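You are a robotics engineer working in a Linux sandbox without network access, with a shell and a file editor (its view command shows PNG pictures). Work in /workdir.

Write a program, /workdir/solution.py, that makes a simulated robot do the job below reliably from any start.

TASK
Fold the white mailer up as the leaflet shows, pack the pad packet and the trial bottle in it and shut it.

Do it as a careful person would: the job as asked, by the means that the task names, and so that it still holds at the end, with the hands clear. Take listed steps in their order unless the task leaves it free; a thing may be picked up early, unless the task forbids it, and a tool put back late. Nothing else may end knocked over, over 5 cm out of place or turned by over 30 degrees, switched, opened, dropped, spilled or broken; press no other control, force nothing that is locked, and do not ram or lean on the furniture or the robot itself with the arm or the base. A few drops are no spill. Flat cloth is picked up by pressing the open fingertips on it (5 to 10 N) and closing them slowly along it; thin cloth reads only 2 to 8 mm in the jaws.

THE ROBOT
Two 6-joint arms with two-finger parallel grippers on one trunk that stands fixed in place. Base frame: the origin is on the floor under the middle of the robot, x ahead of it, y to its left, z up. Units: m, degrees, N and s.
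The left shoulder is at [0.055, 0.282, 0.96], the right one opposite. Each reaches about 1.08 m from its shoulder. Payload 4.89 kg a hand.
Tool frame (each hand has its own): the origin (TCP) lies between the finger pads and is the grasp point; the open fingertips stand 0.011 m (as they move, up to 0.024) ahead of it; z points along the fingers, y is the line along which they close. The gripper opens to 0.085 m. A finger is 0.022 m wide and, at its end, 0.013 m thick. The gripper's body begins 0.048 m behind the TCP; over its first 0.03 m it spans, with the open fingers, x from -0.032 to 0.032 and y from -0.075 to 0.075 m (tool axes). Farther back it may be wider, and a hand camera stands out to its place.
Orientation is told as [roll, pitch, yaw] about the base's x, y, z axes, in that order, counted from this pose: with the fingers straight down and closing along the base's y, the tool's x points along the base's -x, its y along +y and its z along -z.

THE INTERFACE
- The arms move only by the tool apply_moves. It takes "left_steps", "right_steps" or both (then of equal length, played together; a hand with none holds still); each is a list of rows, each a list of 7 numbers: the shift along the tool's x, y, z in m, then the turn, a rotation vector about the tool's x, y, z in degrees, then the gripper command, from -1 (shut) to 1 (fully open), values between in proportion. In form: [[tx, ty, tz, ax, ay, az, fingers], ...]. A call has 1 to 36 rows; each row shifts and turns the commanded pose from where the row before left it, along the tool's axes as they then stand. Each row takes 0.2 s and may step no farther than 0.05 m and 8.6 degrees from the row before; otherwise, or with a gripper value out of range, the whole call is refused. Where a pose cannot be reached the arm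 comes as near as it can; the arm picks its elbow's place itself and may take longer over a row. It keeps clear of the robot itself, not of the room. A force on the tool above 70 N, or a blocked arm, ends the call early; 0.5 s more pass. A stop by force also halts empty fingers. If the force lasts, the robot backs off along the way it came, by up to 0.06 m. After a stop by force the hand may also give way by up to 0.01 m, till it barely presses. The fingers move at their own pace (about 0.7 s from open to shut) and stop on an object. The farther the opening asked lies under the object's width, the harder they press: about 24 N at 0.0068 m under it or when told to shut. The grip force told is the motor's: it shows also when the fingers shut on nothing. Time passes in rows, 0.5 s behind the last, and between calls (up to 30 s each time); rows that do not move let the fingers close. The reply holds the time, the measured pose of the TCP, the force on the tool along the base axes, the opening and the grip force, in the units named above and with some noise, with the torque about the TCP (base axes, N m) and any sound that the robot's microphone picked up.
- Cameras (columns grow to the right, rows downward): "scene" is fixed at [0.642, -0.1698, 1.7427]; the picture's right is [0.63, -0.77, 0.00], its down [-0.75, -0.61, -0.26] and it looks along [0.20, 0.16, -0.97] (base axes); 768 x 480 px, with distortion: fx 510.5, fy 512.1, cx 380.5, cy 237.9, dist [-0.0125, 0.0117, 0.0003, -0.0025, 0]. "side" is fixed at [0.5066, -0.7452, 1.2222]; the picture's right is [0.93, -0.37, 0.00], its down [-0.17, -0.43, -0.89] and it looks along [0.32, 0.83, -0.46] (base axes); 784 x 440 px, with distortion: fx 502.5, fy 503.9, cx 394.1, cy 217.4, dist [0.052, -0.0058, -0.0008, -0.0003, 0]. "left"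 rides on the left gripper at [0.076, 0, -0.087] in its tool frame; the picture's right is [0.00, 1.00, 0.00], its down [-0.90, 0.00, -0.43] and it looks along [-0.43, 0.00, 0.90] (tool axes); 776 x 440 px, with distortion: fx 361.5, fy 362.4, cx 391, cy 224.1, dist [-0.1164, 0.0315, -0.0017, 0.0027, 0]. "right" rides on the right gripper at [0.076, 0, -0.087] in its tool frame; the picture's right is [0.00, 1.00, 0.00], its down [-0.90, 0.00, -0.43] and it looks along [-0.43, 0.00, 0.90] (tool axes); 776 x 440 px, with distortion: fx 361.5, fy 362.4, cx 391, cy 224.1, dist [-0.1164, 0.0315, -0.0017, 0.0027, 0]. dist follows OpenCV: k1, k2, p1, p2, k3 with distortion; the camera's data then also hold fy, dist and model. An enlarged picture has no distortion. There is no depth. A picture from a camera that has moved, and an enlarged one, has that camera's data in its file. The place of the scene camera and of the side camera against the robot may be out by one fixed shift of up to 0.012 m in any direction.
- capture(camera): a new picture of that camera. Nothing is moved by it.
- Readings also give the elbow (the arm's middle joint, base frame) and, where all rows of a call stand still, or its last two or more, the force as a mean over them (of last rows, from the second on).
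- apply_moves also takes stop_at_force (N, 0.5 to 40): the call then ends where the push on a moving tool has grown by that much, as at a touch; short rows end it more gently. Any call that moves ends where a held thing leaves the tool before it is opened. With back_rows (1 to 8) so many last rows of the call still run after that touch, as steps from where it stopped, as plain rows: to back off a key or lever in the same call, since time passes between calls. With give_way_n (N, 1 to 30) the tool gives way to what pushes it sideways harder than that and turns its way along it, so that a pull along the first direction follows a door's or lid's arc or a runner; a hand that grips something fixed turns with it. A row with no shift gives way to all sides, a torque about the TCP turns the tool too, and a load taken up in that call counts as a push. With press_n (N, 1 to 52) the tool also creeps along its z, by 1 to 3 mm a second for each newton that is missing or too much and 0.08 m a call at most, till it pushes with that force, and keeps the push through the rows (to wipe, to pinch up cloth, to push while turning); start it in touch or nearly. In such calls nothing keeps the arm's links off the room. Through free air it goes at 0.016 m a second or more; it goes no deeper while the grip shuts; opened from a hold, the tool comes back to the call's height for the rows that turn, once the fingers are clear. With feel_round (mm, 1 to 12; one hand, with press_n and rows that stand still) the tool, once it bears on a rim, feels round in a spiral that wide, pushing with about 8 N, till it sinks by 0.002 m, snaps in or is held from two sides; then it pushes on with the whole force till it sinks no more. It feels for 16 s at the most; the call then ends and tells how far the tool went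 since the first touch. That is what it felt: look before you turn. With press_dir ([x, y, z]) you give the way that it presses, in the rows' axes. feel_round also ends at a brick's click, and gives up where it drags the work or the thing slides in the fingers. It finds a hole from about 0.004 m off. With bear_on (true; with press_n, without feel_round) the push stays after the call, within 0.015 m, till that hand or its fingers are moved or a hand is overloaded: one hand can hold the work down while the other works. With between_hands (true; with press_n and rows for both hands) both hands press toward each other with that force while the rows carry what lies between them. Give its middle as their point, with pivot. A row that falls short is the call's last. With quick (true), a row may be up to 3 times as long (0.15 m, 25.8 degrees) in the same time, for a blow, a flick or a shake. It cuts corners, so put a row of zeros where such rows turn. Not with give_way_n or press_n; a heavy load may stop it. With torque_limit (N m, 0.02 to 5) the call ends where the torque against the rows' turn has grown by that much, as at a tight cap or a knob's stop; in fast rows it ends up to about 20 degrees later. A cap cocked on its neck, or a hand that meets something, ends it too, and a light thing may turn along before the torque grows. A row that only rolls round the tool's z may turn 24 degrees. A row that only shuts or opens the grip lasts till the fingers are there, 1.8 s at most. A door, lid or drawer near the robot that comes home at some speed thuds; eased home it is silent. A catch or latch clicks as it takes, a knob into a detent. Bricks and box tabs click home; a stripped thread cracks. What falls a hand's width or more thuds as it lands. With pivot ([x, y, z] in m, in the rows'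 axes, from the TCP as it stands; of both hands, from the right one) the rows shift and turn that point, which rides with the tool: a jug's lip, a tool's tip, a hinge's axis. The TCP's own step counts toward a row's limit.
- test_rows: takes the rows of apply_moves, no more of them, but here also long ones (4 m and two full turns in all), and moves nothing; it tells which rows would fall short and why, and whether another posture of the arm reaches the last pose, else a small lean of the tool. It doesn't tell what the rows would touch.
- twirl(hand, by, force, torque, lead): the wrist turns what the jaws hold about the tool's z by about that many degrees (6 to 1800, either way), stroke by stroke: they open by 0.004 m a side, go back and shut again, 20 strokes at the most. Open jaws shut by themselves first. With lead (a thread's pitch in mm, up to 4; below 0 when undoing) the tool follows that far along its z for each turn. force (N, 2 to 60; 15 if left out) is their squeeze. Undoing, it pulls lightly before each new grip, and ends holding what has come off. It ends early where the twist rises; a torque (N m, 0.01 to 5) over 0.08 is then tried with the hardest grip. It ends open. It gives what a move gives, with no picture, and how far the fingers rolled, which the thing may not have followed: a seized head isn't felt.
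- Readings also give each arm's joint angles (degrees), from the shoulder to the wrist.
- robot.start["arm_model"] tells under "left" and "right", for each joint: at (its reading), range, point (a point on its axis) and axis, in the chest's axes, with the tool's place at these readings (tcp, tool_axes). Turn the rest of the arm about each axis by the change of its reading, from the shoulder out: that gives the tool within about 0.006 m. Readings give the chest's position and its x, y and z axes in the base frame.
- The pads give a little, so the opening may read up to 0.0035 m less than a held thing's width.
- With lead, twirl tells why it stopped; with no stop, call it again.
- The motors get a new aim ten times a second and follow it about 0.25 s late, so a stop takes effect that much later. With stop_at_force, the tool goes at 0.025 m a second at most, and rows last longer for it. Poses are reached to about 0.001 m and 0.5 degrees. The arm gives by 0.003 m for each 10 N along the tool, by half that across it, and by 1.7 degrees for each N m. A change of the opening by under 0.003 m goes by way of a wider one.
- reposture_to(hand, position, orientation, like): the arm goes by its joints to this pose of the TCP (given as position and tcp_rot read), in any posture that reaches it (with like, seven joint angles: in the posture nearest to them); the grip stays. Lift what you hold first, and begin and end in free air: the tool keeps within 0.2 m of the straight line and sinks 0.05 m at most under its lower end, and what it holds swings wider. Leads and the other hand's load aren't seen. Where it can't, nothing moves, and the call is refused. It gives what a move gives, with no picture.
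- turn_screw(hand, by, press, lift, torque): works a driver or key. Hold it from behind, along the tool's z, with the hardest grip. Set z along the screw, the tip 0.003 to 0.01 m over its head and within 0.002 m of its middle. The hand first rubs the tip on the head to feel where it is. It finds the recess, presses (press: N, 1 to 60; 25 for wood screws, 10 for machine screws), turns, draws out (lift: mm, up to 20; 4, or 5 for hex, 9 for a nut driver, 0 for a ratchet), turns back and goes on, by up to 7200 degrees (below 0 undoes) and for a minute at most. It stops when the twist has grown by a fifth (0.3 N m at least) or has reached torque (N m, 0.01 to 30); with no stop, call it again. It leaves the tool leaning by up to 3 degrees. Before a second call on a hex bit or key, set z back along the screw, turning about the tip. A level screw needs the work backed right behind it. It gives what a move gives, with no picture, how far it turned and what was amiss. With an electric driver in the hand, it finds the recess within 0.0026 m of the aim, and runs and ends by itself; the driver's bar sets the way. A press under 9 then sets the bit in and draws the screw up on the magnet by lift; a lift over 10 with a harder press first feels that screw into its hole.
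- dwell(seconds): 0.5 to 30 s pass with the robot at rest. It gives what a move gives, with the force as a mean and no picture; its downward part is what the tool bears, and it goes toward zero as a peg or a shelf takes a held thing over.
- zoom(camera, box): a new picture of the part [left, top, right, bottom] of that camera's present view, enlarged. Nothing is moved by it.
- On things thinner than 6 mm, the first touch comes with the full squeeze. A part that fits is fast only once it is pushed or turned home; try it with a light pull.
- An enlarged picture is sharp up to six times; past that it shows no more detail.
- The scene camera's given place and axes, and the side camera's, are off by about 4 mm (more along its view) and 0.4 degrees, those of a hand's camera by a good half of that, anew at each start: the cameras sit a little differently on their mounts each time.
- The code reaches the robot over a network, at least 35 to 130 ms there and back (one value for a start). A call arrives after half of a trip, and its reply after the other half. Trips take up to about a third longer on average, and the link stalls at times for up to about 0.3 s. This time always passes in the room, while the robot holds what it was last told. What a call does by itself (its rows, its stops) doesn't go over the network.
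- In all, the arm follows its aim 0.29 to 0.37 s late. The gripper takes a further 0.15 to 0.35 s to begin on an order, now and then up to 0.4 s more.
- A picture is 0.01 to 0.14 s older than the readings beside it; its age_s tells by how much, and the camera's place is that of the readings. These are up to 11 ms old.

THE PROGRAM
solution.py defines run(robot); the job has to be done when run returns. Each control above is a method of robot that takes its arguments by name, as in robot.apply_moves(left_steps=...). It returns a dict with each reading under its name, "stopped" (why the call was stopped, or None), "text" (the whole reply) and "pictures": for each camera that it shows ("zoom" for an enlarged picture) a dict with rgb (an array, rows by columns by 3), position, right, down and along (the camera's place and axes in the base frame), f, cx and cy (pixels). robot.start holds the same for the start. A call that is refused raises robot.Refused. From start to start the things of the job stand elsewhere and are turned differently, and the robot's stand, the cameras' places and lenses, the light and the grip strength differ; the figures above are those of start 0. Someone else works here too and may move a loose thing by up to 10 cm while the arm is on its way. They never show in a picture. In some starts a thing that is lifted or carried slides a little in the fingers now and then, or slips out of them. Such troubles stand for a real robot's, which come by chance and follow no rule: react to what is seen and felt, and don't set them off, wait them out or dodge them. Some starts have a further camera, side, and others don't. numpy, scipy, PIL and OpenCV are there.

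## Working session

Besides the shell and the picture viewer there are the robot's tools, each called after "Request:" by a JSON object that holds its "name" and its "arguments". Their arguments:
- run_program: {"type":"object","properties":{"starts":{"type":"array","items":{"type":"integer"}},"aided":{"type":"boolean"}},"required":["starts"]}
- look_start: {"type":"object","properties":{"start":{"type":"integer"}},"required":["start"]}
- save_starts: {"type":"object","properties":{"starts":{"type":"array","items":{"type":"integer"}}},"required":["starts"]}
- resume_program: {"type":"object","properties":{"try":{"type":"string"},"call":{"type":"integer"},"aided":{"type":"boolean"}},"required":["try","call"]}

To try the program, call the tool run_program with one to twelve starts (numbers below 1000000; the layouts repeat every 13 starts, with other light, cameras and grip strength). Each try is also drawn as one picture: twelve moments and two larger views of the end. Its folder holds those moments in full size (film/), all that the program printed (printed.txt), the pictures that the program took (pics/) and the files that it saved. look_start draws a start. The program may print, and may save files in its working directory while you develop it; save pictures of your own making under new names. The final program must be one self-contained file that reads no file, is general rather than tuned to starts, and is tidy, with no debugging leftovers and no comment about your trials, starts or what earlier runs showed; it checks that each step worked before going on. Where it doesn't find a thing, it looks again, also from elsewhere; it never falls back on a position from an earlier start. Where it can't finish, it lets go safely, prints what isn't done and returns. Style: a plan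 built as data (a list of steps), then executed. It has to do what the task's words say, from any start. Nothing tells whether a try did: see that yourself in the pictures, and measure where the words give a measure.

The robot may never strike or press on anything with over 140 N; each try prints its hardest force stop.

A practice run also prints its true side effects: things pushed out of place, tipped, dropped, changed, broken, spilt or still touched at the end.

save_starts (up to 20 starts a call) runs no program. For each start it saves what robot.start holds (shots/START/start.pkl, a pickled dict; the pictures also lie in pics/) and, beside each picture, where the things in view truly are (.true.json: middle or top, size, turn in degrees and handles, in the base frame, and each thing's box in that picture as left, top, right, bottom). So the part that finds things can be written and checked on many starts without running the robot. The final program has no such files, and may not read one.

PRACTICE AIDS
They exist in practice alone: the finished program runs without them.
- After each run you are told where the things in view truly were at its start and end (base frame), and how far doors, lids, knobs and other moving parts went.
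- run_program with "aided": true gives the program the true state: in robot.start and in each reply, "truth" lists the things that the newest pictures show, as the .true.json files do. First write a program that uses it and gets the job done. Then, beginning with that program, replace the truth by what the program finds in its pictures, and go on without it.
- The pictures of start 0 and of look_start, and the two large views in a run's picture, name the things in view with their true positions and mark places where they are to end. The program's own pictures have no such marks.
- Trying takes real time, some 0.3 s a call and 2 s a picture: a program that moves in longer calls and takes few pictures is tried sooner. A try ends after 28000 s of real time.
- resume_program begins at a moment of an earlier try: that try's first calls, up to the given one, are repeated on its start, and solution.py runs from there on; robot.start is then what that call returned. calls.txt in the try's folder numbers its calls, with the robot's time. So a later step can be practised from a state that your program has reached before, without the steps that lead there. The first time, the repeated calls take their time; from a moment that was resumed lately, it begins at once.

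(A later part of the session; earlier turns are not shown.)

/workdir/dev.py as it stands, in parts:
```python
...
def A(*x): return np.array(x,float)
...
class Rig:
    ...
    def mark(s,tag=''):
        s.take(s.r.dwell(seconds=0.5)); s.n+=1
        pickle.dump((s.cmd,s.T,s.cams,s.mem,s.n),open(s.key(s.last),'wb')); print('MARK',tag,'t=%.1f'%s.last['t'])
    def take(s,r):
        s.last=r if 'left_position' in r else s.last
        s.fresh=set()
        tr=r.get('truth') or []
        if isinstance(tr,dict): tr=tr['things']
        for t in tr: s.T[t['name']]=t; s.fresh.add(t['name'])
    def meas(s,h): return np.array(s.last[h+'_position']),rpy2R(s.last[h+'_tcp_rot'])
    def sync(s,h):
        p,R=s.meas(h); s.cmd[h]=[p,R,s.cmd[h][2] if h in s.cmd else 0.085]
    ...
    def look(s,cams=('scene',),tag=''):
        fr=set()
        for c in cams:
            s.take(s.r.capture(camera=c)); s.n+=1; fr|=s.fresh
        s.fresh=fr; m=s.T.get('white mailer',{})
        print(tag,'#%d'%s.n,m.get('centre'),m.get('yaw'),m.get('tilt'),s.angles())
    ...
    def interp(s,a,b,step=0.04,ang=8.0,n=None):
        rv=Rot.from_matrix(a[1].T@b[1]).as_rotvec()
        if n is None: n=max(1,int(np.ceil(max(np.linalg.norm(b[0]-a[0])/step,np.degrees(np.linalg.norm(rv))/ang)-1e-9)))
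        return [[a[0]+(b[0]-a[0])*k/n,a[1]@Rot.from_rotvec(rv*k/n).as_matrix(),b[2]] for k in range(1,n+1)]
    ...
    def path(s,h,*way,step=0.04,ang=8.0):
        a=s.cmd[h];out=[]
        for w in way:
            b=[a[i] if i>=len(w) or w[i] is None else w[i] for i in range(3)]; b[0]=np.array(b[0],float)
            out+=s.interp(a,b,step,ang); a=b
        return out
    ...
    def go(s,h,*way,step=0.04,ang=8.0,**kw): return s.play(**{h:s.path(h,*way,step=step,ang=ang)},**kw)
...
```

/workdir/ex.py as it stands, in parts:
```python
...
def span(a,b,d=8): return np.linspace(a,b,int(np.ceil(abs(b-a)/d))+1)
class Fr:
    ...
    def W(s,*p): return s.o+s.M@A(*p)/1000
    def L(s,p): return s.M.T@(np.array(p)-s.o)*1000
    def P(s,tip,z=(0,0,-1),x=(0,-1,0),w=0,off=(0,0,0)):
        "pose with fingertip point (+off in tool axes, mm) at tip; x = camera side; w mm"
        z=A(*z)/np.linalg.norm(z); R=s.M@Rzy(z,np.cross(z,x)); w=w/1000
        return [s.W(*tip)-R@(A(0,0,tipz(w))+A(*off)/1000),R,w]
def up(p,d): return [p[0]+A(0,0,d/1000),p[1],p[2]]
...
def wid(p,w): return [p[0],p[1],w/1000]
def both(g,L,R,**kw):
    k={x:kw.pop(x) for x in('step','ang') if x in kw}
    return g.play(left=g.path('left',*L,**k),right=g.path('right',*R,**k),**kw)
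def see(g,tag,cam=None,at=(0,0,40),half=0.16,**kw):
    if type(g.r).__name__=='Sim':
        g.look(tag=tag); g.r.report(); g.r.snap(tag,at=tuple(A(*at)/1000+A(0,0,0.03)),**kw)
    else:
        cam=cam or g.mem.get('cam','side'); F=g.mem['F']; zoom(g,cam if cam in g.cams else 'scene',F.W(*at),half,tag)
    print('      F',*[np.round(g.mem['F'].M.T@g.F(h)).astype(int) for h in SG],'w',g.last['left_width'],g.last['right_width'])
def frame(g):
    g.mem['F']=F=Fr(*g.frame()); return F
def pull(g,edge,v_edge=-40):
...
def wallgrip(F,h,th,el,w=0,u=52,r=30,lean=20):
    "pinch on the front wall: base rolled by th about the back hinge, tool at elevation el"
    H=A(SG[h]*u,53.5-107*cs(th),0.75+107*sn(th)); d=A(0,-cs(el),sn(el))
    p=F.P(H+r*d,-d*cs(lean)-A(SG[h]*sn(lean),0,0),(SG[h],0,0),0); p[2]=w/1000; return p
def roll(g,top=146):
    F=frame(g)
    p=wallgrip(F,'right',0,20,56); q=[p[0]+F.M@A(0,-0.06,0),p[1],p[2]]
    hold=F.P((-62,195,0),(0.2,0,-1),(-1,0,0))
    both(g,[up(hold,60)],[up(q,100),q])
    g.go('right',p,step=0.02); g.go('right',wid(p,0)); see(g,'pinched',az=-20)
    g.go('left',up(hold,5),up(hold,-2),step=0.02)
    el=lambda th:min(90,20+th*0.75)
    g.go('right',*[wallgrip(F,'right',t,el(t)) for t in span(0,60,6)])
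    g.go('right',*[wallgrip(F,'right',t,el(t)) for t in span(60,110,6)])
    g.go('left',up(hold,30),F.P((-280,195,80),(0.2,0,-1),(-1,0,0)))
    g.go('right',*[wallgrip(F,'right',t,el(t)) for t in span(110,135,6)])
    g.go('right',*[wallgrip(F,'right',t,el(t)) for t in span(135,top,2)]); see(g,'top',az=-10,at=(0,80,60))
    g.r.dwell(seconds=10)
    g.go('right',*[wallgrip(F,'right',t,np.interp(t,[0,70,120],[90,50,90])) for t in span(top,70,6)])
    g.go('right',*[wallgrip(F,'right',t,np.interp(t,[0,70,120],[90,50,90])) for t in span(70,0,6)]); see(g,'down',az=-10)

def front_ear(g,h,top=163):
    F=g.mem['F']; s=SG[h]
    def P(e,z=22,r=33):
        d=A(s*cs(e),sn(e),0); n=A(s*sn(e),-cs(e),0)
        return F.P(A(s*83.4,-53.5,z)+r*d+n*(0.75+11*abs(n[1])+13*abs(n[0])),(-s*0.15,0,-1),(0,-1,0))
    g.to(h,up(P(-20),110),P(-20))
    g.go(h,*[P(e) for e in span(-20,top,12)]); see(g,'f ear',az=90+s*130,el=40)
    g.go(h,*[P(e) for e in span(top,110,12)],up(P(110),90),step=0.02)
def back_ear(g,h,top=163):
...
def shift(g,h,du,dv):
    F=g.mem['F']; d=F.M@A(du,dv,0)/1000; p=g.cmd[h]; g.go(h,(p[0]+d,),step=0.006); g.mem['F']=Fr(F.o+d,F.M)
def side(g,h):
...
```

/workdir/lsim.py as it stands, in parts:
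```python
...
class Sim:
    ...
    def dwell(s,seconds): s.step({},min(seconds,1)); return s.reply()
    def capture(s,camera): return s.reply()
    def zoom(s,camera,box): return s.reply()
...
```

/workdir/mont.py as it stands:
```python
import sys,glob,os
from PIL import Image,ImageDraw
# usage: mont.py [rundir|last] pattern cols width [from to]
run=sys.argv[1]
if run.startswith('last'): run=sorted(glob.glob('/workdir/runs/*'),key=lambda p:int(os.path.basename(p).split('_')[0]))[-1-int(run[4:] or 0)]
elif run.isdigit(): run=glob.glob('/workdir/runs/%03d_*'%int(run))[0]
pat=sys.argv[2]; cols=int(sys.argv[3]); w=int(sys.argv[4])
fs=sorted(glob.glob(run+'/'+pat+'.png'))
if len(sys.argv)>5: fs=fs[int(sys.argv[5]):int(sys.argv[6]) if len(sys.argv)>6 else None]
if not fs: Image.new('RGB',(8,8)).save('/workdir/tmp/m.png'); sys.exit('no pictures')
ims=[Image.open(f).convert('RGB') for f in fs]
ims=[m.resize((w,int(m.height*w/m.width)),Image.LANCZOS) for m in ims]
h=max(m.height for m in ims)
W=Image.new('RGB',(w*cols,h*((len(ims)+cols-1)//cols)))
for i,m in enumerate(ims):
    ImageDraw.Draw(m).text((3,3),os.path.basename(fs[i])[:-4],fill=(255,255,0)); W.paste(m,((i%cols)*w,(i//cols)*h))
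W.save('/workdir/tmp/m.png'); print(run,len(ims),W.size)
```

View /workdir/tmp/m.png

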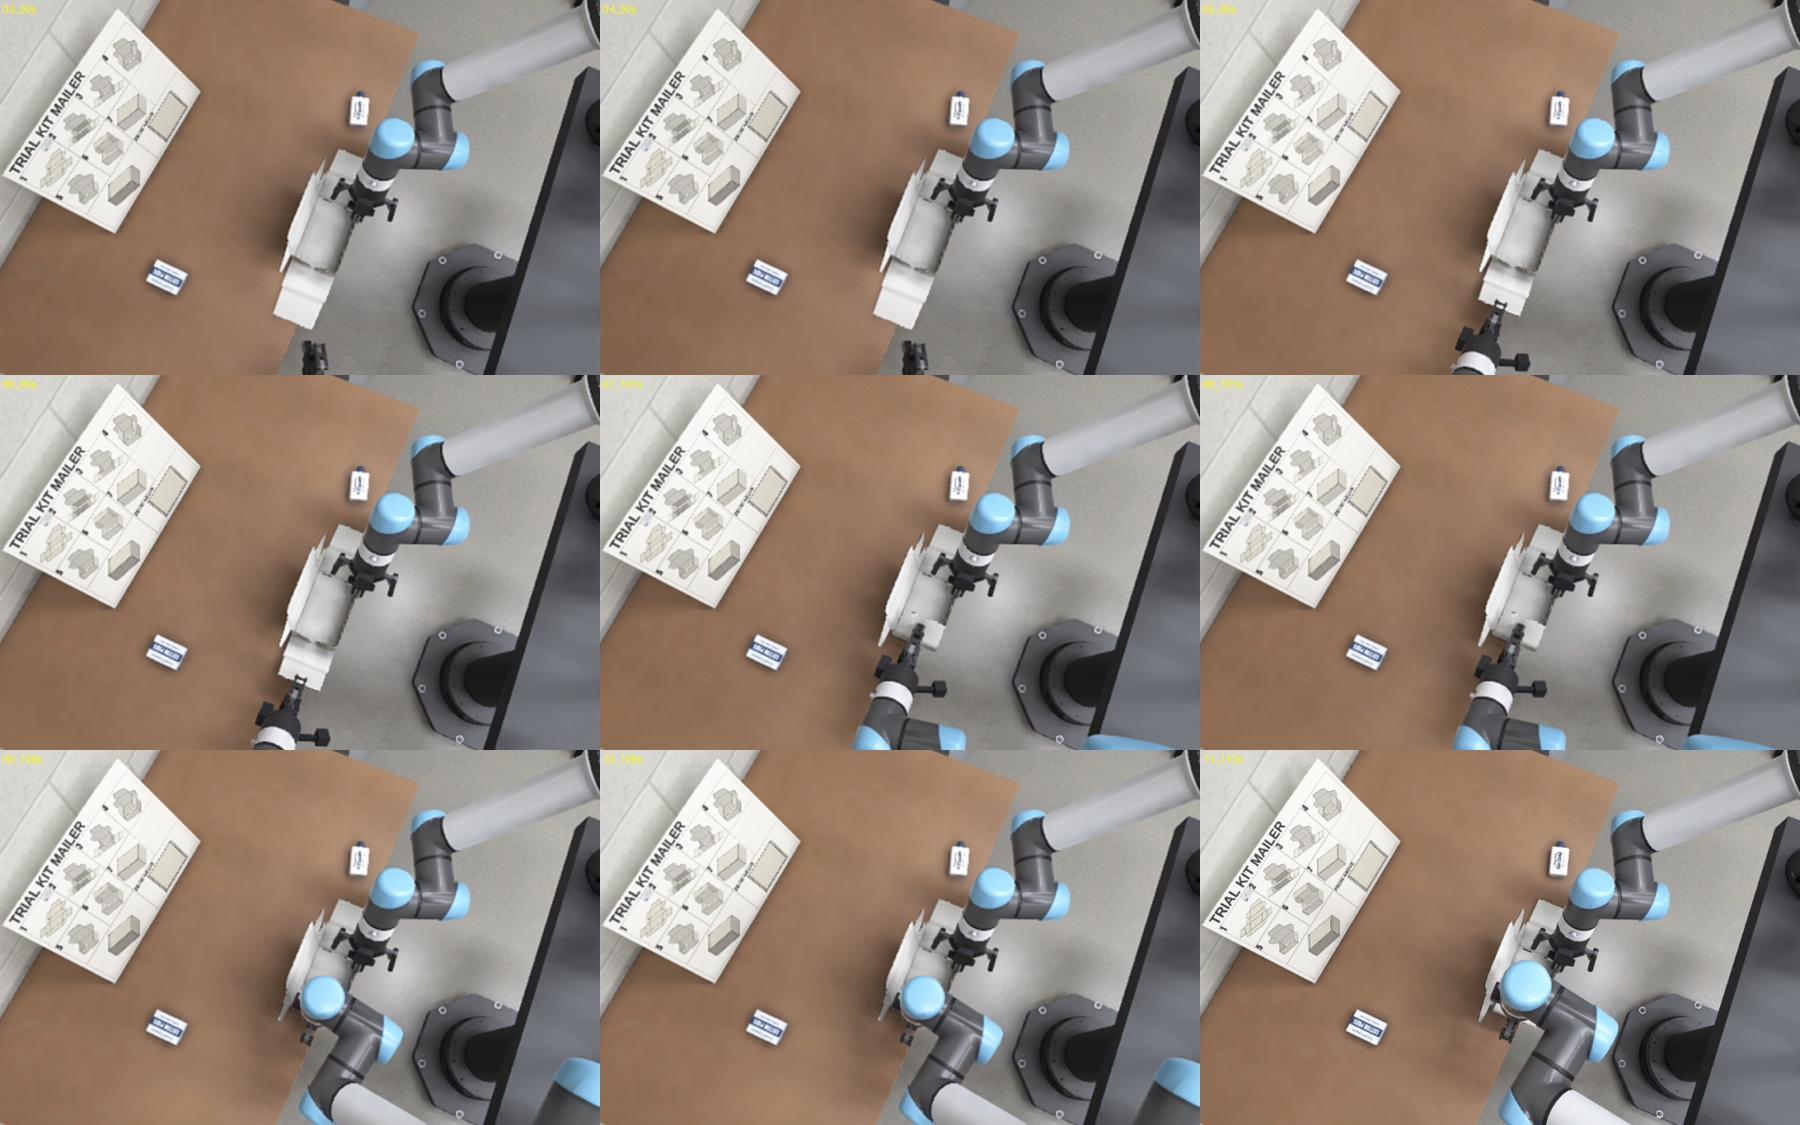

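```bash
cd /workdir && cat > solution.py <<'EOF'
import sys; sys.path.insert(0,'/workdir')
from ex import *
def run(robot):
    g=Rig(robot); g.sync('left'); g.cmd['left'][2]=0
    F=g.mem['F']; print(F.L(g.meas('left')[0]),F.L(g.meas('right')[0]))
    g.look(['right','side','left'])
    for k,t in g.T.items(): print(t)
    c=g.r.capture(camera='right')['pictures']['right']; g.cams['right']=c
    zoom(g,'right',F.W(-82,-50,60),0.02)
    zoom(g,'right',F.W(-82,50,60),0.02)
    zoom(g,'right',F.W(-82,0,0),0.035)
    zoom(g,'side',F.W(-82,0,40),0.06)
EOF
```

```text
(no output)
```

Request:
{"name": "resume_program", "arguments": {"try": "022_start4", "call": 57, "aided": true}}

```text
start 4: the program ran to its end; ended at 110 s after 8 calls; force stops 0; side effects: mailer front is still touched; mailer left side is still touched; mailer left inner is still touched; picture: runs/023_start4/film.png
truly, at the start (base frame, m): white mailer middle [0.749, 0.106, 0.741], turned -92.0 degrees; pad packet middle [0.916, 0.352, 0.749], turned -1.0 degrees; white mailer inside top [0.753, 0.106, 0.742], turned -92.0 degrees; trial bottle middle [0.661, -0.228, 0.75], turned -73.0 degrees; white mailer right front ear middle [0.662, 0.002, 0.741], turned to -0.0 degrees (shut 90.0, open 0.0); white mailer right inner wall middle [0.743, -0.08, 0.741], turned to 0.0 degrees (shut 90.0, open 0.0); white mailer right wall top middle [0.744, -0.046, 0.741], turned to 0.0 degrees (shut 90.0, open 0.0); white mailer right outer wall middle [0.745, -0.012, 0.741], turned to -0.0 degrees (shut 90.0, open 0.0); white mailer front wall middle [0.664, 0.109, 0.741], turned to 0.0 degrees (shut 90.0, open 0.0); white mailer right back ear middle [0.829, -0.003, 0.741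], turned to 0.0 degrees (shut 90.0, open 0.0)
truly, at the end (base frame, m): white mailer middle [0.613, 0.108, 0.742], turned -88.0 degrees; pad packet middle [0.916, 0.352, 0.749], turned -1.0 degrees; white mailer inside top [0.617, 0.108, 0.743], turned -88.0 degrees; trial bottle middle [0.661, -0.228, 0.75], turned -73.0 degrees; white mailer left wall top middle [0.609, 0.191, 0.807], turned to 63.0 degrees (shut 90.0, open 0.0); white mailer left inner wall middle [0.609, 0.189, 0.776], turned to 117.0 degrees (shut 90.0, open 0.0); white mailer left outer wall middle [0.609, 0.193, 0.774], turned to 90.1 degrees (shut 90.0, open 0.0); white mailer left front ear middle [0.58, 0.19, 0.771], turned to 89.6 degrees (shut 90.0, open 0.0); white mailer left back ear middle [0.644, 0.192, 0.776], turned to 89.6 degrees (shut 90.0, open 0.0); white mailer right front ear middle [0.562, -0.001, 0.771], turned to 0.1 degrees (shut 90.0, open 0.0); white mailer front wall middle [0.559, 0.106, 0.772], turned to 90.8 degrees (shut 90.0, open 0.0); white mailer right outer wall middle [0.616, -0.01, 0.742], turned to 0.4 degrees (shut 90.0, open 0.0); white mailer left lid wing middle [0.675, 0.211, 0.859], turned to 1.2 degrees (shut 90.0, open 0.0); white mailer back wall middle [0.67, 0.109, 0.775], turned to 82.2 degrees (shut 90.0, open 0.0); white mailer right wall top middle [0.617, -0.045, 0.742], turned to -0.4 degrees (shut 90.0, open 0.0); white mailer right back ear middle [0.673, 0.002, 0.773], turned to 0.1 degrees (shut 90.0, open 0.0)
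truly, parts that move: white mailer right front ear turns from 90 (shut) to 0 (open) degrees: -0 at the start, -0 to 0.1 on the way, 0.1 at the end; white mailer right inner wall turns from 90 (shut) to 0 (open) degrees: 0 at the start, 0 to 0.4 on the way, 0.4 at the end; white mailer right wall top turns from 90 (shut) to 0 (open) degrees: 0 at the start, -0.4 to 0 on the way, -0.4 at the end; white mailer right outer wall turns from 90 (shut) to 0 (open) degrees: -0 at the start, -0 to 0.4 on the way, 0.4 at the end; white mailer front wall turns from 90 (shut) to 0 (open) degrees: 0 at the start, 0 to 92 on the way, 90.8 at the end; white mailer right back ear turns from 90 (shut) to 0 (open) degrees: 0 at the start, 0 to 0.1 on the way, 0.1 at the end; white mailer left lid wing turns from 90 (shut) to 0 (open) degrees: 1.2 at the start, 1.2 to 1.2 on the way, 1.2 at the end; white mailer left front ear turns from 90 (shut) to 0 (open) degrees: 85.5 at the start, 85.5 to 89.9 on the way, 89.6 at the end
72, 0.026, 0.775], 'now': 0.1, 'shut_open': [90.0, 0.0]}
{'name': 'white mailer left back ear', 'centre': [0.644, 0.192, 0.776], 'handles': [[0.625, 0.192, 0.774]], 'moves': 'turns', 'axis': [0.12, 0.0, 0.99], 'pivot': [0.667, 0.193, 0.775], 'now': 89.6, 'shut_open': [90.0, 0.0]}
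{'name': 'white mailer left inner wall', 'centre': [0.609, 0.189, 0.776], 'handles': [[0.61, 0.189, 0.753]], 'moves': 'turns', 'axis': [1.0, 0.03, 0.02], 'pivot': [0.609, 0.189, 0.808], 'now': 116.9, 'shut_open': [90.0, 0.0]}
{'name': 'white mailer left wall top', 'centre': [0.609, 0.191, 0.807], 'moves': 'turns', 'axis': [1.0, 0.03, 0.02], 'pivot': [0.609, 0.193, 0.806], 'now': 63.0, 'shut_open': [90.0, 0.0]}
{'name': 'white mailer left outer wall', 'centre': [0.609, 0.193, 0.774], 'moves': 'turns', 'axis': [1.0, 0.03, 0.02], 'pivot': [0.61, 0.193, 0.742], 'now': 90.1, 'shut_open': [90.0, 0.0]}
{'name': 'white mailer left lid wing', 'centre': [0.675, 0.211, 0.859], 'handles': [[0.675, 0.235, 0.87]], 'moves': 'turns', 'axis': [0.1, 0.0, 0.99], 'pivot': [0.676, 0.187, 0.858], 'now': 1.2, 'shut_open': [90.0, 0.0]}
{'name': 'white mailer right lid wing', 'centre': [0.678, 0.01, 0.861], 'handles': [[0.679, -0.014, 0.872]], 'moves': 'turns', 'axis': [-0.06, 0.0, -1.0], 'pivot': [0.677, 0.034, 0.86], 'now': 0.5, 'shut_open': [90.0, 0.0]}
{'name': 'white mailer left front ear', 'centre': [0.58, 0.19, 0.771], 'handles': [[0.598, 0.191, 0.767]], 'moves': 'turns', 'axis': [0.0, 0.0, -1.0], 'pivot': [0.556, 0.189, 0.773], 'now': 89.6, 'shut_open': [90.0, 0.0]}
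{'name': 'white mailer lid', 'centre': [0.677, 0.111, 0.86], 'moves': 'turns', 'axis': [0.03, -1.0, 0.0], 'pivot': [0.673, 0.111, 0.807], 'now': 0.7, 'shut_open': [90.0, 0.0]}
{'name': 'white mailer tuck flap', 'centre': [0.685, 0.112, 0.94], 'handles': [[0.686, 0.112, 0.962]], 'moves': 'turns', 'axis': [0.03, -1.0, 0.0], 'pivot': [0.682, 0.111, 0.912], 'now': 0.2, 'shut_open': [90.0, 0.0]}
{'name': 'white mailer back wall', 'centre': [0.67, 0.109, 0.775], 'moves': 'turns', 'axis': [0.03, -1.0, 0.0], 'pivot': [0.666, 0.109, 0.743], 'now': 82.2, 'shut_open': [90.0, 0.0]}
 z#63 [0.613, 0.108, 0.742] -88.0 1 Bw=82 Fw=91 LBe=90 LFe=90 Liw=117 Llidwg=1 Low=90 Lwt=63
 z#64 [0.613, 0.108, 0.742] -88.0 1 Bw=82 Fw=91 LBe=90 LFe=90 Liw=117 Llidwg=1 Low=90 Lwt=63
 z#65 [0.613, 0.108, 0.742] -88.0 1 Bw=82 Fw=91 LBe=90 LFe=90 Liw=117 Llidwg=1 Low=90 Lwt=63
 z#66 [0.613, 0.108, 0.742] -88.0 1 Bw=82 Fw=91 LBe=90 LFe=90 Liw=117 Llidwg=1 Low=90 Lwt=63
```

```bash
cd /workdir && python3 mont.py 23 'pics/*' 3 660
```

```text
/workdir/runs/023_start4 9 (1980, 1236)
```

View /workdir/tmp/m.png

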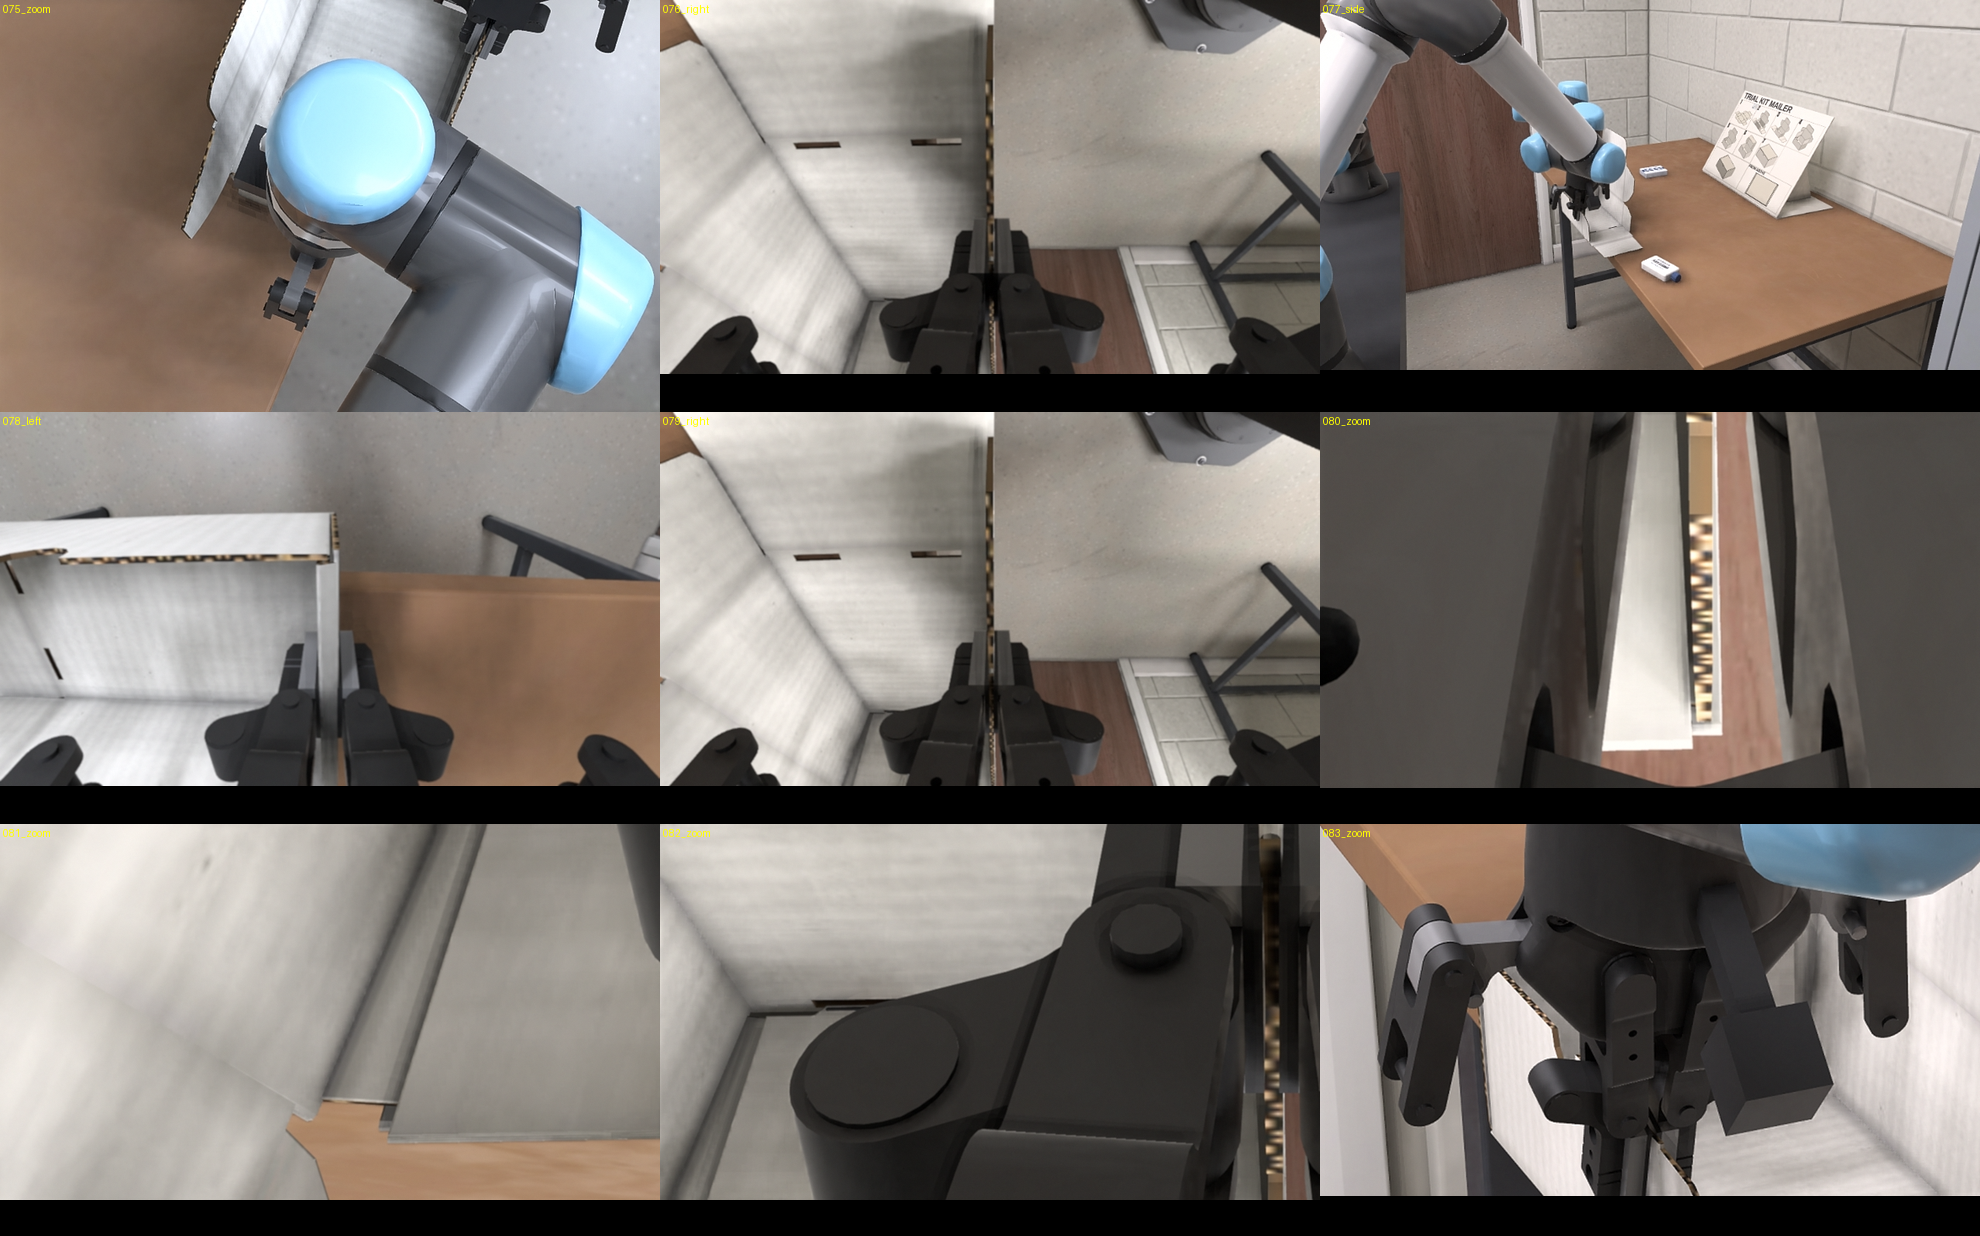

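```bash
cd /workdir && cat > solution.py <<'EOF'
import sys; sys.path.insert(0,'/workdir')
from ex import *
def run(robot):
    g=Rig(robot); g.sync('left'); g.cmd['left'][2]=0
    F=g.mem['F']; g.mem['cam']='side'
    V=lambda t:(g.look(['left'],t),print('    ',np.round(F.M.T@g.F('left')),g.last['left_width'],np.round(F.L(g.meas('left')[0]),1)))
    for i in range(5):
        g.go('left',up(g.cmd['left'],-2.5),step=0.001); V('dn%d'%i)
    c=g.cmd['left']
    g.go('left',wid(c,14),wid(c,14),wid(c,14)); V('open')
    g.go('left',wid(c,30),wid(c,30),up(wid(c,30),120)); V('let go')
    g.look(['right','side','scene'])
EOF
```

```text
(no output)
```

Request:
{"name": "resume_program", "arguments": {"try": "022_start4", "call": 57, "aided": true}}

```text
start 4: the program ran to its end; ended at 122 s after 17 calls; force stops 0; side effects: mailer front is still touched; picture: runs/024_start4/film.png
truly, at the start (base frame, m): white mailer middle [0.749, 0.106, 0.741], turned -92.0 degrees; pad packet middle [0.916, 0.352, 0.749], turned -1.0 degrees; white mailer inside top [0.753, 0.106, 0.742], turned -92.0 degrees; trial bottle middle [0.661, -0.228, 0.75], turned -73.0 degrees; white mailer right front ear middle [0.662, 0.002, 0.741], turned to -0.0 degrees (shut 90.0, open 0.0); white mailer right inner wall middle [0.743, -0.08, 0.741], turned to 0.0 degrees (shut 90.0, open 0.0); white mailer right wall top middle [0.744, -0.046, 0.741], turned to 0.0 degrees (shut 90.0, open 0.0); white mailer right outer wall middle [0.745, -0.012, 0.741], turned to -0.0 degrees (shut 90.0, open 0.0); white mailer front wall middle [0.664, 0.109, 0.741], turned to 0.0 degrees (shut 90.0, open 0.0); white mailer right back ear middle [0.829, -0.003, 0.741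], turned to 0.0 degrees (shut 90.0, open 0.0)
truly, at the end (base frame, m): white mailer middle [0.612, 0.107, 0.741], turned -88.0 degrees; pad packet middle [0.916, 0.352, 0.749], turned -1.0 degrees; white mailer inside top [0.616, 0.108, 0.742], turned -88.0 degrees; trial bottle middle [0.661, -0.228, 0.75], turned -73.0 degrees; white mailer right front ear middle [0.562, -0.001, 0.771], turned to 0.1 degrees (shut 90.0, open 0.0); white mailer front wall middle [0.559, 0.106, 0.772], turned to 90.0 degrees (shut 90.0, open 0.0); white mailer left lid wing middle [0.677, 0.211, 0.858], turned to 1.1 degrees (shut 90.0, open 0.0); white mailer left inner wall middle [0.609, 0.205, 0.809], turned to 69.9 degrees (shut 90.0, open 0.0); white mailer right outer wall middle [0.616, -0.01, 0.741], turned to 0.4 degrees (shut 90.0, open 0.0); white mailer left wall top middle [0.608, 0.234, 0.793], turned to 34.7 degrees (shut 90.0, open 0.0); white mailer right wall top middle [0.617, -0.045, 0.742], turned to -0.4 degrees (shut 90.0, open 0.0); white mailer lid middle [0.68, 0.11, 0.857], turned to 0.8 degrees (shut 90.0, open 0.0); white mailer right back ear middle [0.673, 0.002, 0.771], turned to 0.1 degrees (shut 90.0, open 0.0); white mailer tuck flap middle [0.69, 0.11, 0.937], turned to 0.2 degrees (shut 90.0, open 0.0); white mailer back wall middle [0.67, 0.109, 0.773], turned to 82.2 degrees (shut 90.0, open 0.0); white mailer left front ear middle [0.58, 0.191, 0.771], turned to 87.3 degrees (shut 90.0, open 0.0)
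truly, parts that move: white mailer right front ear turns from 90 (shut) to 0 (open) degrees: -0 at the start, -0 to 0.1 on the way, 0.1 at the end; white mailer right inner wall turns from 90 (shut) to 0 (open) degrees: 0 at the start, 0 to 0 on the way, 0 at the end; white mailer right wall top turns from 90 (shut) to 0 (open) degrees: 0 at the start, -0.4 to 0 on the way, -0.4 at the end; white mailer right outer wall turns from 90 (shut) to 0 (open) degrees: -0 at the start, -0 to 0.4 on the way, 0.4 at the end; white mailer front wall turns from 90 (shut) to 0 (open) degrees: 0 at the start, 0 to 90.8 on the way, 90 at the end; white mailer right back ear turns from 90 (shut) to 0 (open) degrees: 0 at the start, 0 to 0.1 on the way, 0.1 at the end; white mailer left wall top turns from 90 (shut) to 0 (open) degrees: 63 at the start, 34.7 to 63.1 on the way, 34.7 at the end; white mailer left inner wall turns from 90 (shut) to 0 (open) degrees: 116.9 at the start, 69.9 to 117 on the way, 69.9 at the end
dn0 #61 [0.613, 0.108, 0.741] -88.0 1 Bw=82 Fw=90 LBe=90 LFe=90 Liw=117 Llidwg=1 Low=90 Lwt=63
     [ 1. -2.  4.] 0.0061 [-82.1  -2.7  53. ]
dn1 #63 [0.613, 0.107, 0.741] -88.0 1 Bw=82 Fw=90 LBe=90 LFe=90 Liw=117 Llidwg=1 Low=90 Lwt=63
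     [-1. -2. 12.] 0.0061 [-82.   -2.5  53. ]
dn2 #65 [0.613, 0.107, 0.741] -88.0 1 Bw=82 Fw=90 LBe=90 LFe=90 Liw=117 Llidwg=1 Low=90 Lwt=63
     [ 1. -1. 16.] 0.0061 [-82.   -2.6  53. ]
dn3 #67 [0.613, 0.107, 0.741] -88.0 1 Bw=82 Fw=90 LBe=90 LFe=90 Liw=117 Llidwg=1 Low=90 Lwt=63
     [-0.  1. 22.] 0.0061 [-81.9  -2.6  52.8]
dn4 #69 [0.613, 0.107, 0.741] -88.0 0 Bw=82 Fw=90 LBe=90 LFe=90 Liw=117 Llidwg=1 Low=90 Lwt=63
     [-2. -7. 29.] 0.0061 [-81.8  -2.3  52.5]
open #71 [0.613, 0.107, 0.741] -88.0 0 Bw=82 Fw=90 LBe=90 LFe=90 Liw=114 Llidwg=1 Low=90 Lwt=59
     [ 0. -1.  0.] 0.0143 [-81.7  -2.2  51.6]
let go #73 [0.612, 0.107, 0.741] -88.0 0 Bw=82 Fw=90 LFe=87 Liw=70 Llidwg=1 Lwt=35 lid=1
     [ 0.  1. -0.] 0.0304 [-85.   -5.6 160.4]
 #76 [0.612, 0.107, 0.741] -88.0 0 Bw=82 Fw=90 LFe=87 Liw=70 Llidwg=1 Lwt=35 lid=1
```

```bash
cd /workdir && head -3 runs/023_start4/printed.txt | cut -c1-400; cat runs/023_start4/calls.txt | tail -22; cat runs/022_start4/pics/074_zoom.json | head -c 600; cat runs/023_start4/pics/078_left.json
```

```text
[-82.27334368  -3.53085261  53.6       ] [ 64.69928591 -55.59183756  56.7       ]
 #62 [0.613, 0.108, 0.742] -88.0 1 Bw=82 Fw=91 LBe=90 LFe=90 Liw=117 Llidwg=1 Low=90 Lwt=63
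{'name': 'white mailer', 'centre': [0.613, 0.108, 0.742], 'size': [0.171, 0.107, 0.002], 'yaw': -88.0, 'tilt': 1, 'foot_top_z': [0.739, 0.744]}
44 89.8 s apply_moves
45 91.1 s apply_moves
46 94.9 s apply_moves
47 95.0 s zoom
48 97.6 s apply_moves
49 97.7 s zoom
50 101.1 s apply_moves
51 101.1 s zoom
52 104.4 s apply_moves
53 104.4 s zoom
54 107.1 s apply_moves
55 107.2 s zoom
56 109.2 s apply_moves
57 109.3 s zoom
58 109.4 s capture
59 109.5 s capture
60 109.5 s capture
61 109.6 s capture
62 109.7 s zoom
63 109.8 s zoom
64 109.9 s zoom
65 109.9 s zoom
{"position": [0.5939, 0.3416, 1.9339], "right": [-0.9152, -0.403, 0.0], "down": [-0.3873, 0.8795, -0.2766], "along": [0.1115, -0.2531, -0.961], "f": 2155.9, "cx": 299.9, "cy": -92.4, "age_s": 0.028}{"position": [0.5312, 0.1876, 0.8804], "right": [-0.0317, 0.9995, 0.0043], "down": [0.9018, 0.0268, 0.4313], "along": [0.4309, 0.0176, -0.9022], "f": 361.5, "cx": 391.0, "cy": 224.1, "fy": 362.4, "dist": [-0.1164, 0.0315, -0.0017, 0.0027, 0], "model": "radial", "age_s": 0.046}
```

```bash
cd /workdir
python3 - <<'EOF'
s=open('ex.py').read()
a=s.index('def roll'); b=s.index('def front_ear')
s=s[:a]+'''def roll(g,top=160,hold_s=10):
    F=frame(g)
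    p=wallgrip(F,'right',0,20,56); q=[p[0]+F.M@A(0,-0.06,0),p[1],p[2]]
    hold=F.P((-62,195,0),(0.2,0,-1),(-1,0,0))
    both(g,[up(hold,60)],[up(q,100),q])
    g.go('right',p,step=0.02); g.go('right',wid(p,0)); see(g,'pinched',az=-20)
    g.go('left',up(hold,5),up(hold,-2),step=0.02)
    el=lambda th:max(min(90,20+th*0.75),th-54)
    g.go('right',*[wallgrip(F,'right',t,el(t)) for t in span(0,110,6)])
    g.go('left',up(hold,30),F.P((-280,195,80),(0.2,0,-1),(-1,0,0)))
    g.go('right',*[wallgrip(F,'right',t,el(t)) for t in span(110,135,6)])
    for a,b in((135,146),(146,153),(153,top)):
        g.go('right',*[wallgrip(F,'right',t,el(t)) for t in span(a,b,2)]); see(g,'top',az=-10,at=(0,80,60))
    g.r.dwell(seconds=hold_s)
    g.go('right',*[wallgrip(F,'right',t,np.interp(t,[0,70,120,144,top],[90,50,90,90,top-54])) for t in span(top,70,5)])
    g.go('right',*[wallgrip(F,'right',t,np.interp(t,[0,70,120],[90,50,90])) for t in span(70,0,6)]); see(g,'down',az=-10)
    g.take(g.r.dwell(seconds=0.6)); f=g.F('right')[2]; print('down force',f)
    g.go('right',up(g.cmd['right'],max(0,f-1)/3.4))

'''+s[b:]
open('ex.py','w').write(s)
EOF
cat runs/019_start4/solution.py; cat > solution.py <<'EOF'
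import sys; sys.path.insert(0,'/workdir')
from ex import *
def run(robot):
    g=Rig(robot)
    pull(g,0.591,-64); g.look(['side','scene']); g.mark('pulled')
    roll(g); g.mark('rolled')
    g.look(['side','scene']); frame(g)
    back_ear(g,'left'); front_ear(g,'left'); g.mark('ears')
    shift(g,'right',0,-45); g.look(['side','scene']); frame(g); g.mem['cam']='scene'
    side(g,'left'); g.mark('side')
EOF
```

```text
import sys; sys.path.insert(0,'/workdir')
from ex import *
def run(robot):
    g=Rig(robot)
    pull(g,0.618); see(g,'pulled'); g.mark('pulled')
    roll(g); g.mark('rolled'); frame(g)
    back_ear(g,'left'); front_ear(g,'left'); see(g,'ears'); g.mark('ears')
    side(g,'left'); g.mark('side')
```

Request:
{"name": "run_program", "arguments": {"starts": [4], "aided": true}}

```text
start 4: the program crashed; ended at 33 s after 19 calls; force stops 0; side effects: mailer front is still touched; picture: runs/025_start4/film.png
truly, at the start (base frame, m): white mailer middle [0.749, 0.106, 0.741], turned -92.0 degrees; pad packet middle [0.916, 0.352, 0.749], turned -1.0 degrees; white mailer inside top [0.753, 0.106, 0.742], turned -92.0 degrees; trial bottle middle [0.661, -0.228, 0.75], turned -73.0 degrees; white mailer right front ear middle [0.662, 0.002, 0.741], turned to -0.0 degrees (shut 90.0, open 0.0); white mailer right inner wall middle [0.743, -0.08, 0.741], turned to 0.0 degrees (shut 90.0, open 0.0); white mailer right wall top middle [0.744, -0.046, 0.741], turned to 0.0 degrees (shut 90.0, open 0.0); white mailer right outer wall middle [0.745, -0.012, 0.741], turned to -0.0 degrees (shut 90.0, open 0.0); white mailer front wall middle [0.664, 0.109, 0.741], turned to 0.0 degrees (shut 90.0, open 0.0); white mailer right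 back ear middle [0.829, -0.003, 0.741], turned to 0.0 degrees (shut 90.0, open 0.0)
truly, at the end (base frame, m): white mailer middle [0.753, 0.113, 0.777], turned -88.0 degrees; pad packet middle [0.916, 0.352, 0.749], turned -1.0 degrees; white mailer inside top [0.749, 0.113, 0.775], turned -88.0 degrees; trial bottle middle [0.661, -0.228, 0.75], turned -73.0 degrees; white mailer right front ear middle [0.812, 0.007, 0.821], turned to 0.5 degrees (shut 90.0, open 0.0); white mailer front wall middle [0.809, 0.114, 0.823], turned to -65.4 degrees (shut 90.0, open 0.0); white mailer right outer wall middle [0.756, -0.005, 0.778], turned to -2.8 degrees (shut 90.0, open 0.0); white mailer right lid wing middle [0.818, 0.013, 0.741], turned to 0.7 degrees (shut 90.0, open 0.0); white mailer lid middle [0.814, 0.115, 0.742], turned to 18.8 degrees (shut 90.0, open 0.0); white mailer right wall top middle [0.756, -0.039, 0.779], turned to -0.2 degrees (shut 90.0, open 0.0); white mailer right back ear middle [0.733, 0.005, 0.751], turned to -3.7 degrees (shut 90.0, open 0.0); white mailer back wall middle [0.731, 0.112, 0.752], turned to 145.3 degrees (shut 90.0, open 0.0); white mailer tuck flap middle [0.895, 0.117, 0.741], turned to 0.2 degrees (shut 90.0, open 0.0); white mailer left inner wall middle [0.746, 0.299, 0.78], turned to 0.1 degrees (shut 90.0, open 0.0); white mailer right inner wall middle [0.757, -0.073, 0.781], turned to 0.2 degrees (shut 90.0, open 0.0); white mailer left front ear middle [0.806, 0.221, 0.822], turned to 0.5 degrees (shut 90.0, open 0.0)
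truly, parts that move: white mailer right front ear turns from 90 (shut) to 0 (open) degrees: -0 at the start, -0 to 0.5 on the way, 0.5 at the end; white mailer right inner wall turns from 90 (shut) to 0 (open) degrees: 0 at the start, 0 to 0.4 on the way, 0.2 at the end; white mailer right wall top turns from 90 (shut) to 0 (open) degrees: 0 at the start, -0.3 to 0 on the way, -0.2 at the end; white mailer right outer wall turns from 90 (shut) to 0 (open) degrees: -0 at the start, -4.2 to 0.7 on the way, -2.8 at the end; white mailer front wall turns from 90 (shut) to 0 (open) degrees: 0 at the start, -65.4 to 19 on the way, -65.4 at the end; white mailer right back ear turns from 90 (shut) to 0 (open) degrees: 0 at the start, -3.7 to 0.2 on the way, -3.7 at the end; white mailer left back ear turns from 90 (shut) to 0 (open) degrees: 0 at the start, 0 to 0.1 on the way, 0.1 at the end; white mailer left inner wall turns from 90 (shut) to 0 (open) degrees: 0 at the start, 0 to 0.1 on the way, 0.1 at the end
 #6 [0.655, 0.107, 0.741] -88.0 0 
MARK pulled t=11.7
pinched z#11 [0.661, 0.108, 0.741] -88.0 0 Fw=19 Rlidwg=1
      F [1 0 0] [-1  1  3] w 0.0 0.002
top z#17 [0.753, 0.114, 0.775] -88.0 149 Bw=144 Fw=-57 lid=5 RBe=-1 Rlidwg=1 Row=-4
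      F [-1  1  0] [0 3 9] w 0.0 0.002
top z#19 [0.753, 0.113, 0.777] -88.0 164 Bw=145 Fw=-65 lid=19 RBe=-4 Rlidwg=1 Row=-3
      F [0 0 0] [0 3 7] w 0.0 0.002
Traceback (most recent call last):
  File "solution.py", line 6, in run
    roll(g); g.mark('rolled')
    ~~~~^^^
  File "/workdir/ex.py", line 53, in roll
    g.go('right',*[wallgrip(F,'right',t,el(t)) for t in span(a,b,2)]); see(g,'top',az=-10,at=(0,80,60))
    ~~~~^^^^^^^^^^^^^^^^^^^^^^^^^^^^^^^^^^^^^^^^^^^^^^^^^^^^^^^^^^^^^
  File "/workdir/dev.py", line 107, in go
    def go(s,h,*way,step=0.04,ang=8.0,**kw): return s.play(**{h:s.path(h,*way,step=step,ang=ang)},**kw)
                                                    ~~~~~~^^^^^^^^^^^^^^^^^^^^^^^^^^^^^^^^^^^^^^^^^^^^^
  File "/workdir/dev.py", line 70, in play
    if e>0.002: raise RuntimeError('UNREACH %s row %d/%d %s %s e=%.3f'%(h,j,n,np.round(a,3),np.round(q),e))
                ^^^^^^^^^^^^^^^^^^^^^^^^^^^^^^^^^^^^^^^^^^^^^^^^^^^^^^^^^^^^^^^^^^^^^^^^^^^^^^^^^^^^^^^^^^^
RuntimeError: UNREACH right row 4/5 [0.826 0.053 0.828] [ 17.  82.   2.  73.  67. -74.] e=0.012
```

```bash
cd /workdir
python3 - <<'EOF'
s=open('ex.py').read()
s=s.replace("def roll(g,top=160,hold_s=10)","def roll(g,top=147,hold_s=(30,30))").replace("el=lambda th:max(min(90,20+th*0.75),th-54)","el=lambda th:min(88,20+th*0.75)")
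s=s.replace("for a,b in((135,146),(146,153),(153,top)):","for a,b in((135,top),):").replace("    g.r.dwell(seconds=hold_s)\n","    for t in hold_s: g.r.dwell(seconds=t); see(g,'held',at=(0,80,60))\n")
s=s.replace("np.interp(t,[0,70,120,144,top],[90,50,90,90,top-54])","np.interp(t,[0,70,120],[90,50,88])")
open('ex.py','w').write(s)
EOF
grep dwell runs/025_start4/calls.txt; sed -i 's/    pull(g,0.591.*//' solution.py; cat solution.py
```

```text
7 11.7 s dwell
import sys; sys.path.insert(0,'/workdir')
from ex import *
def run(robot):
    g=Rig(robot)

    roll(g); g.mark('rolled')
    g.look(['side','scene']); frame(g)
    back_ear(g,'left'); front_ear(g,'left'); g.mark('ears')
    shift(g,'right',0,-45); g.look(['side','scene']); frame(g); g.mem['cam']='scene'
    side(g,'left'); g.mark('side')
```

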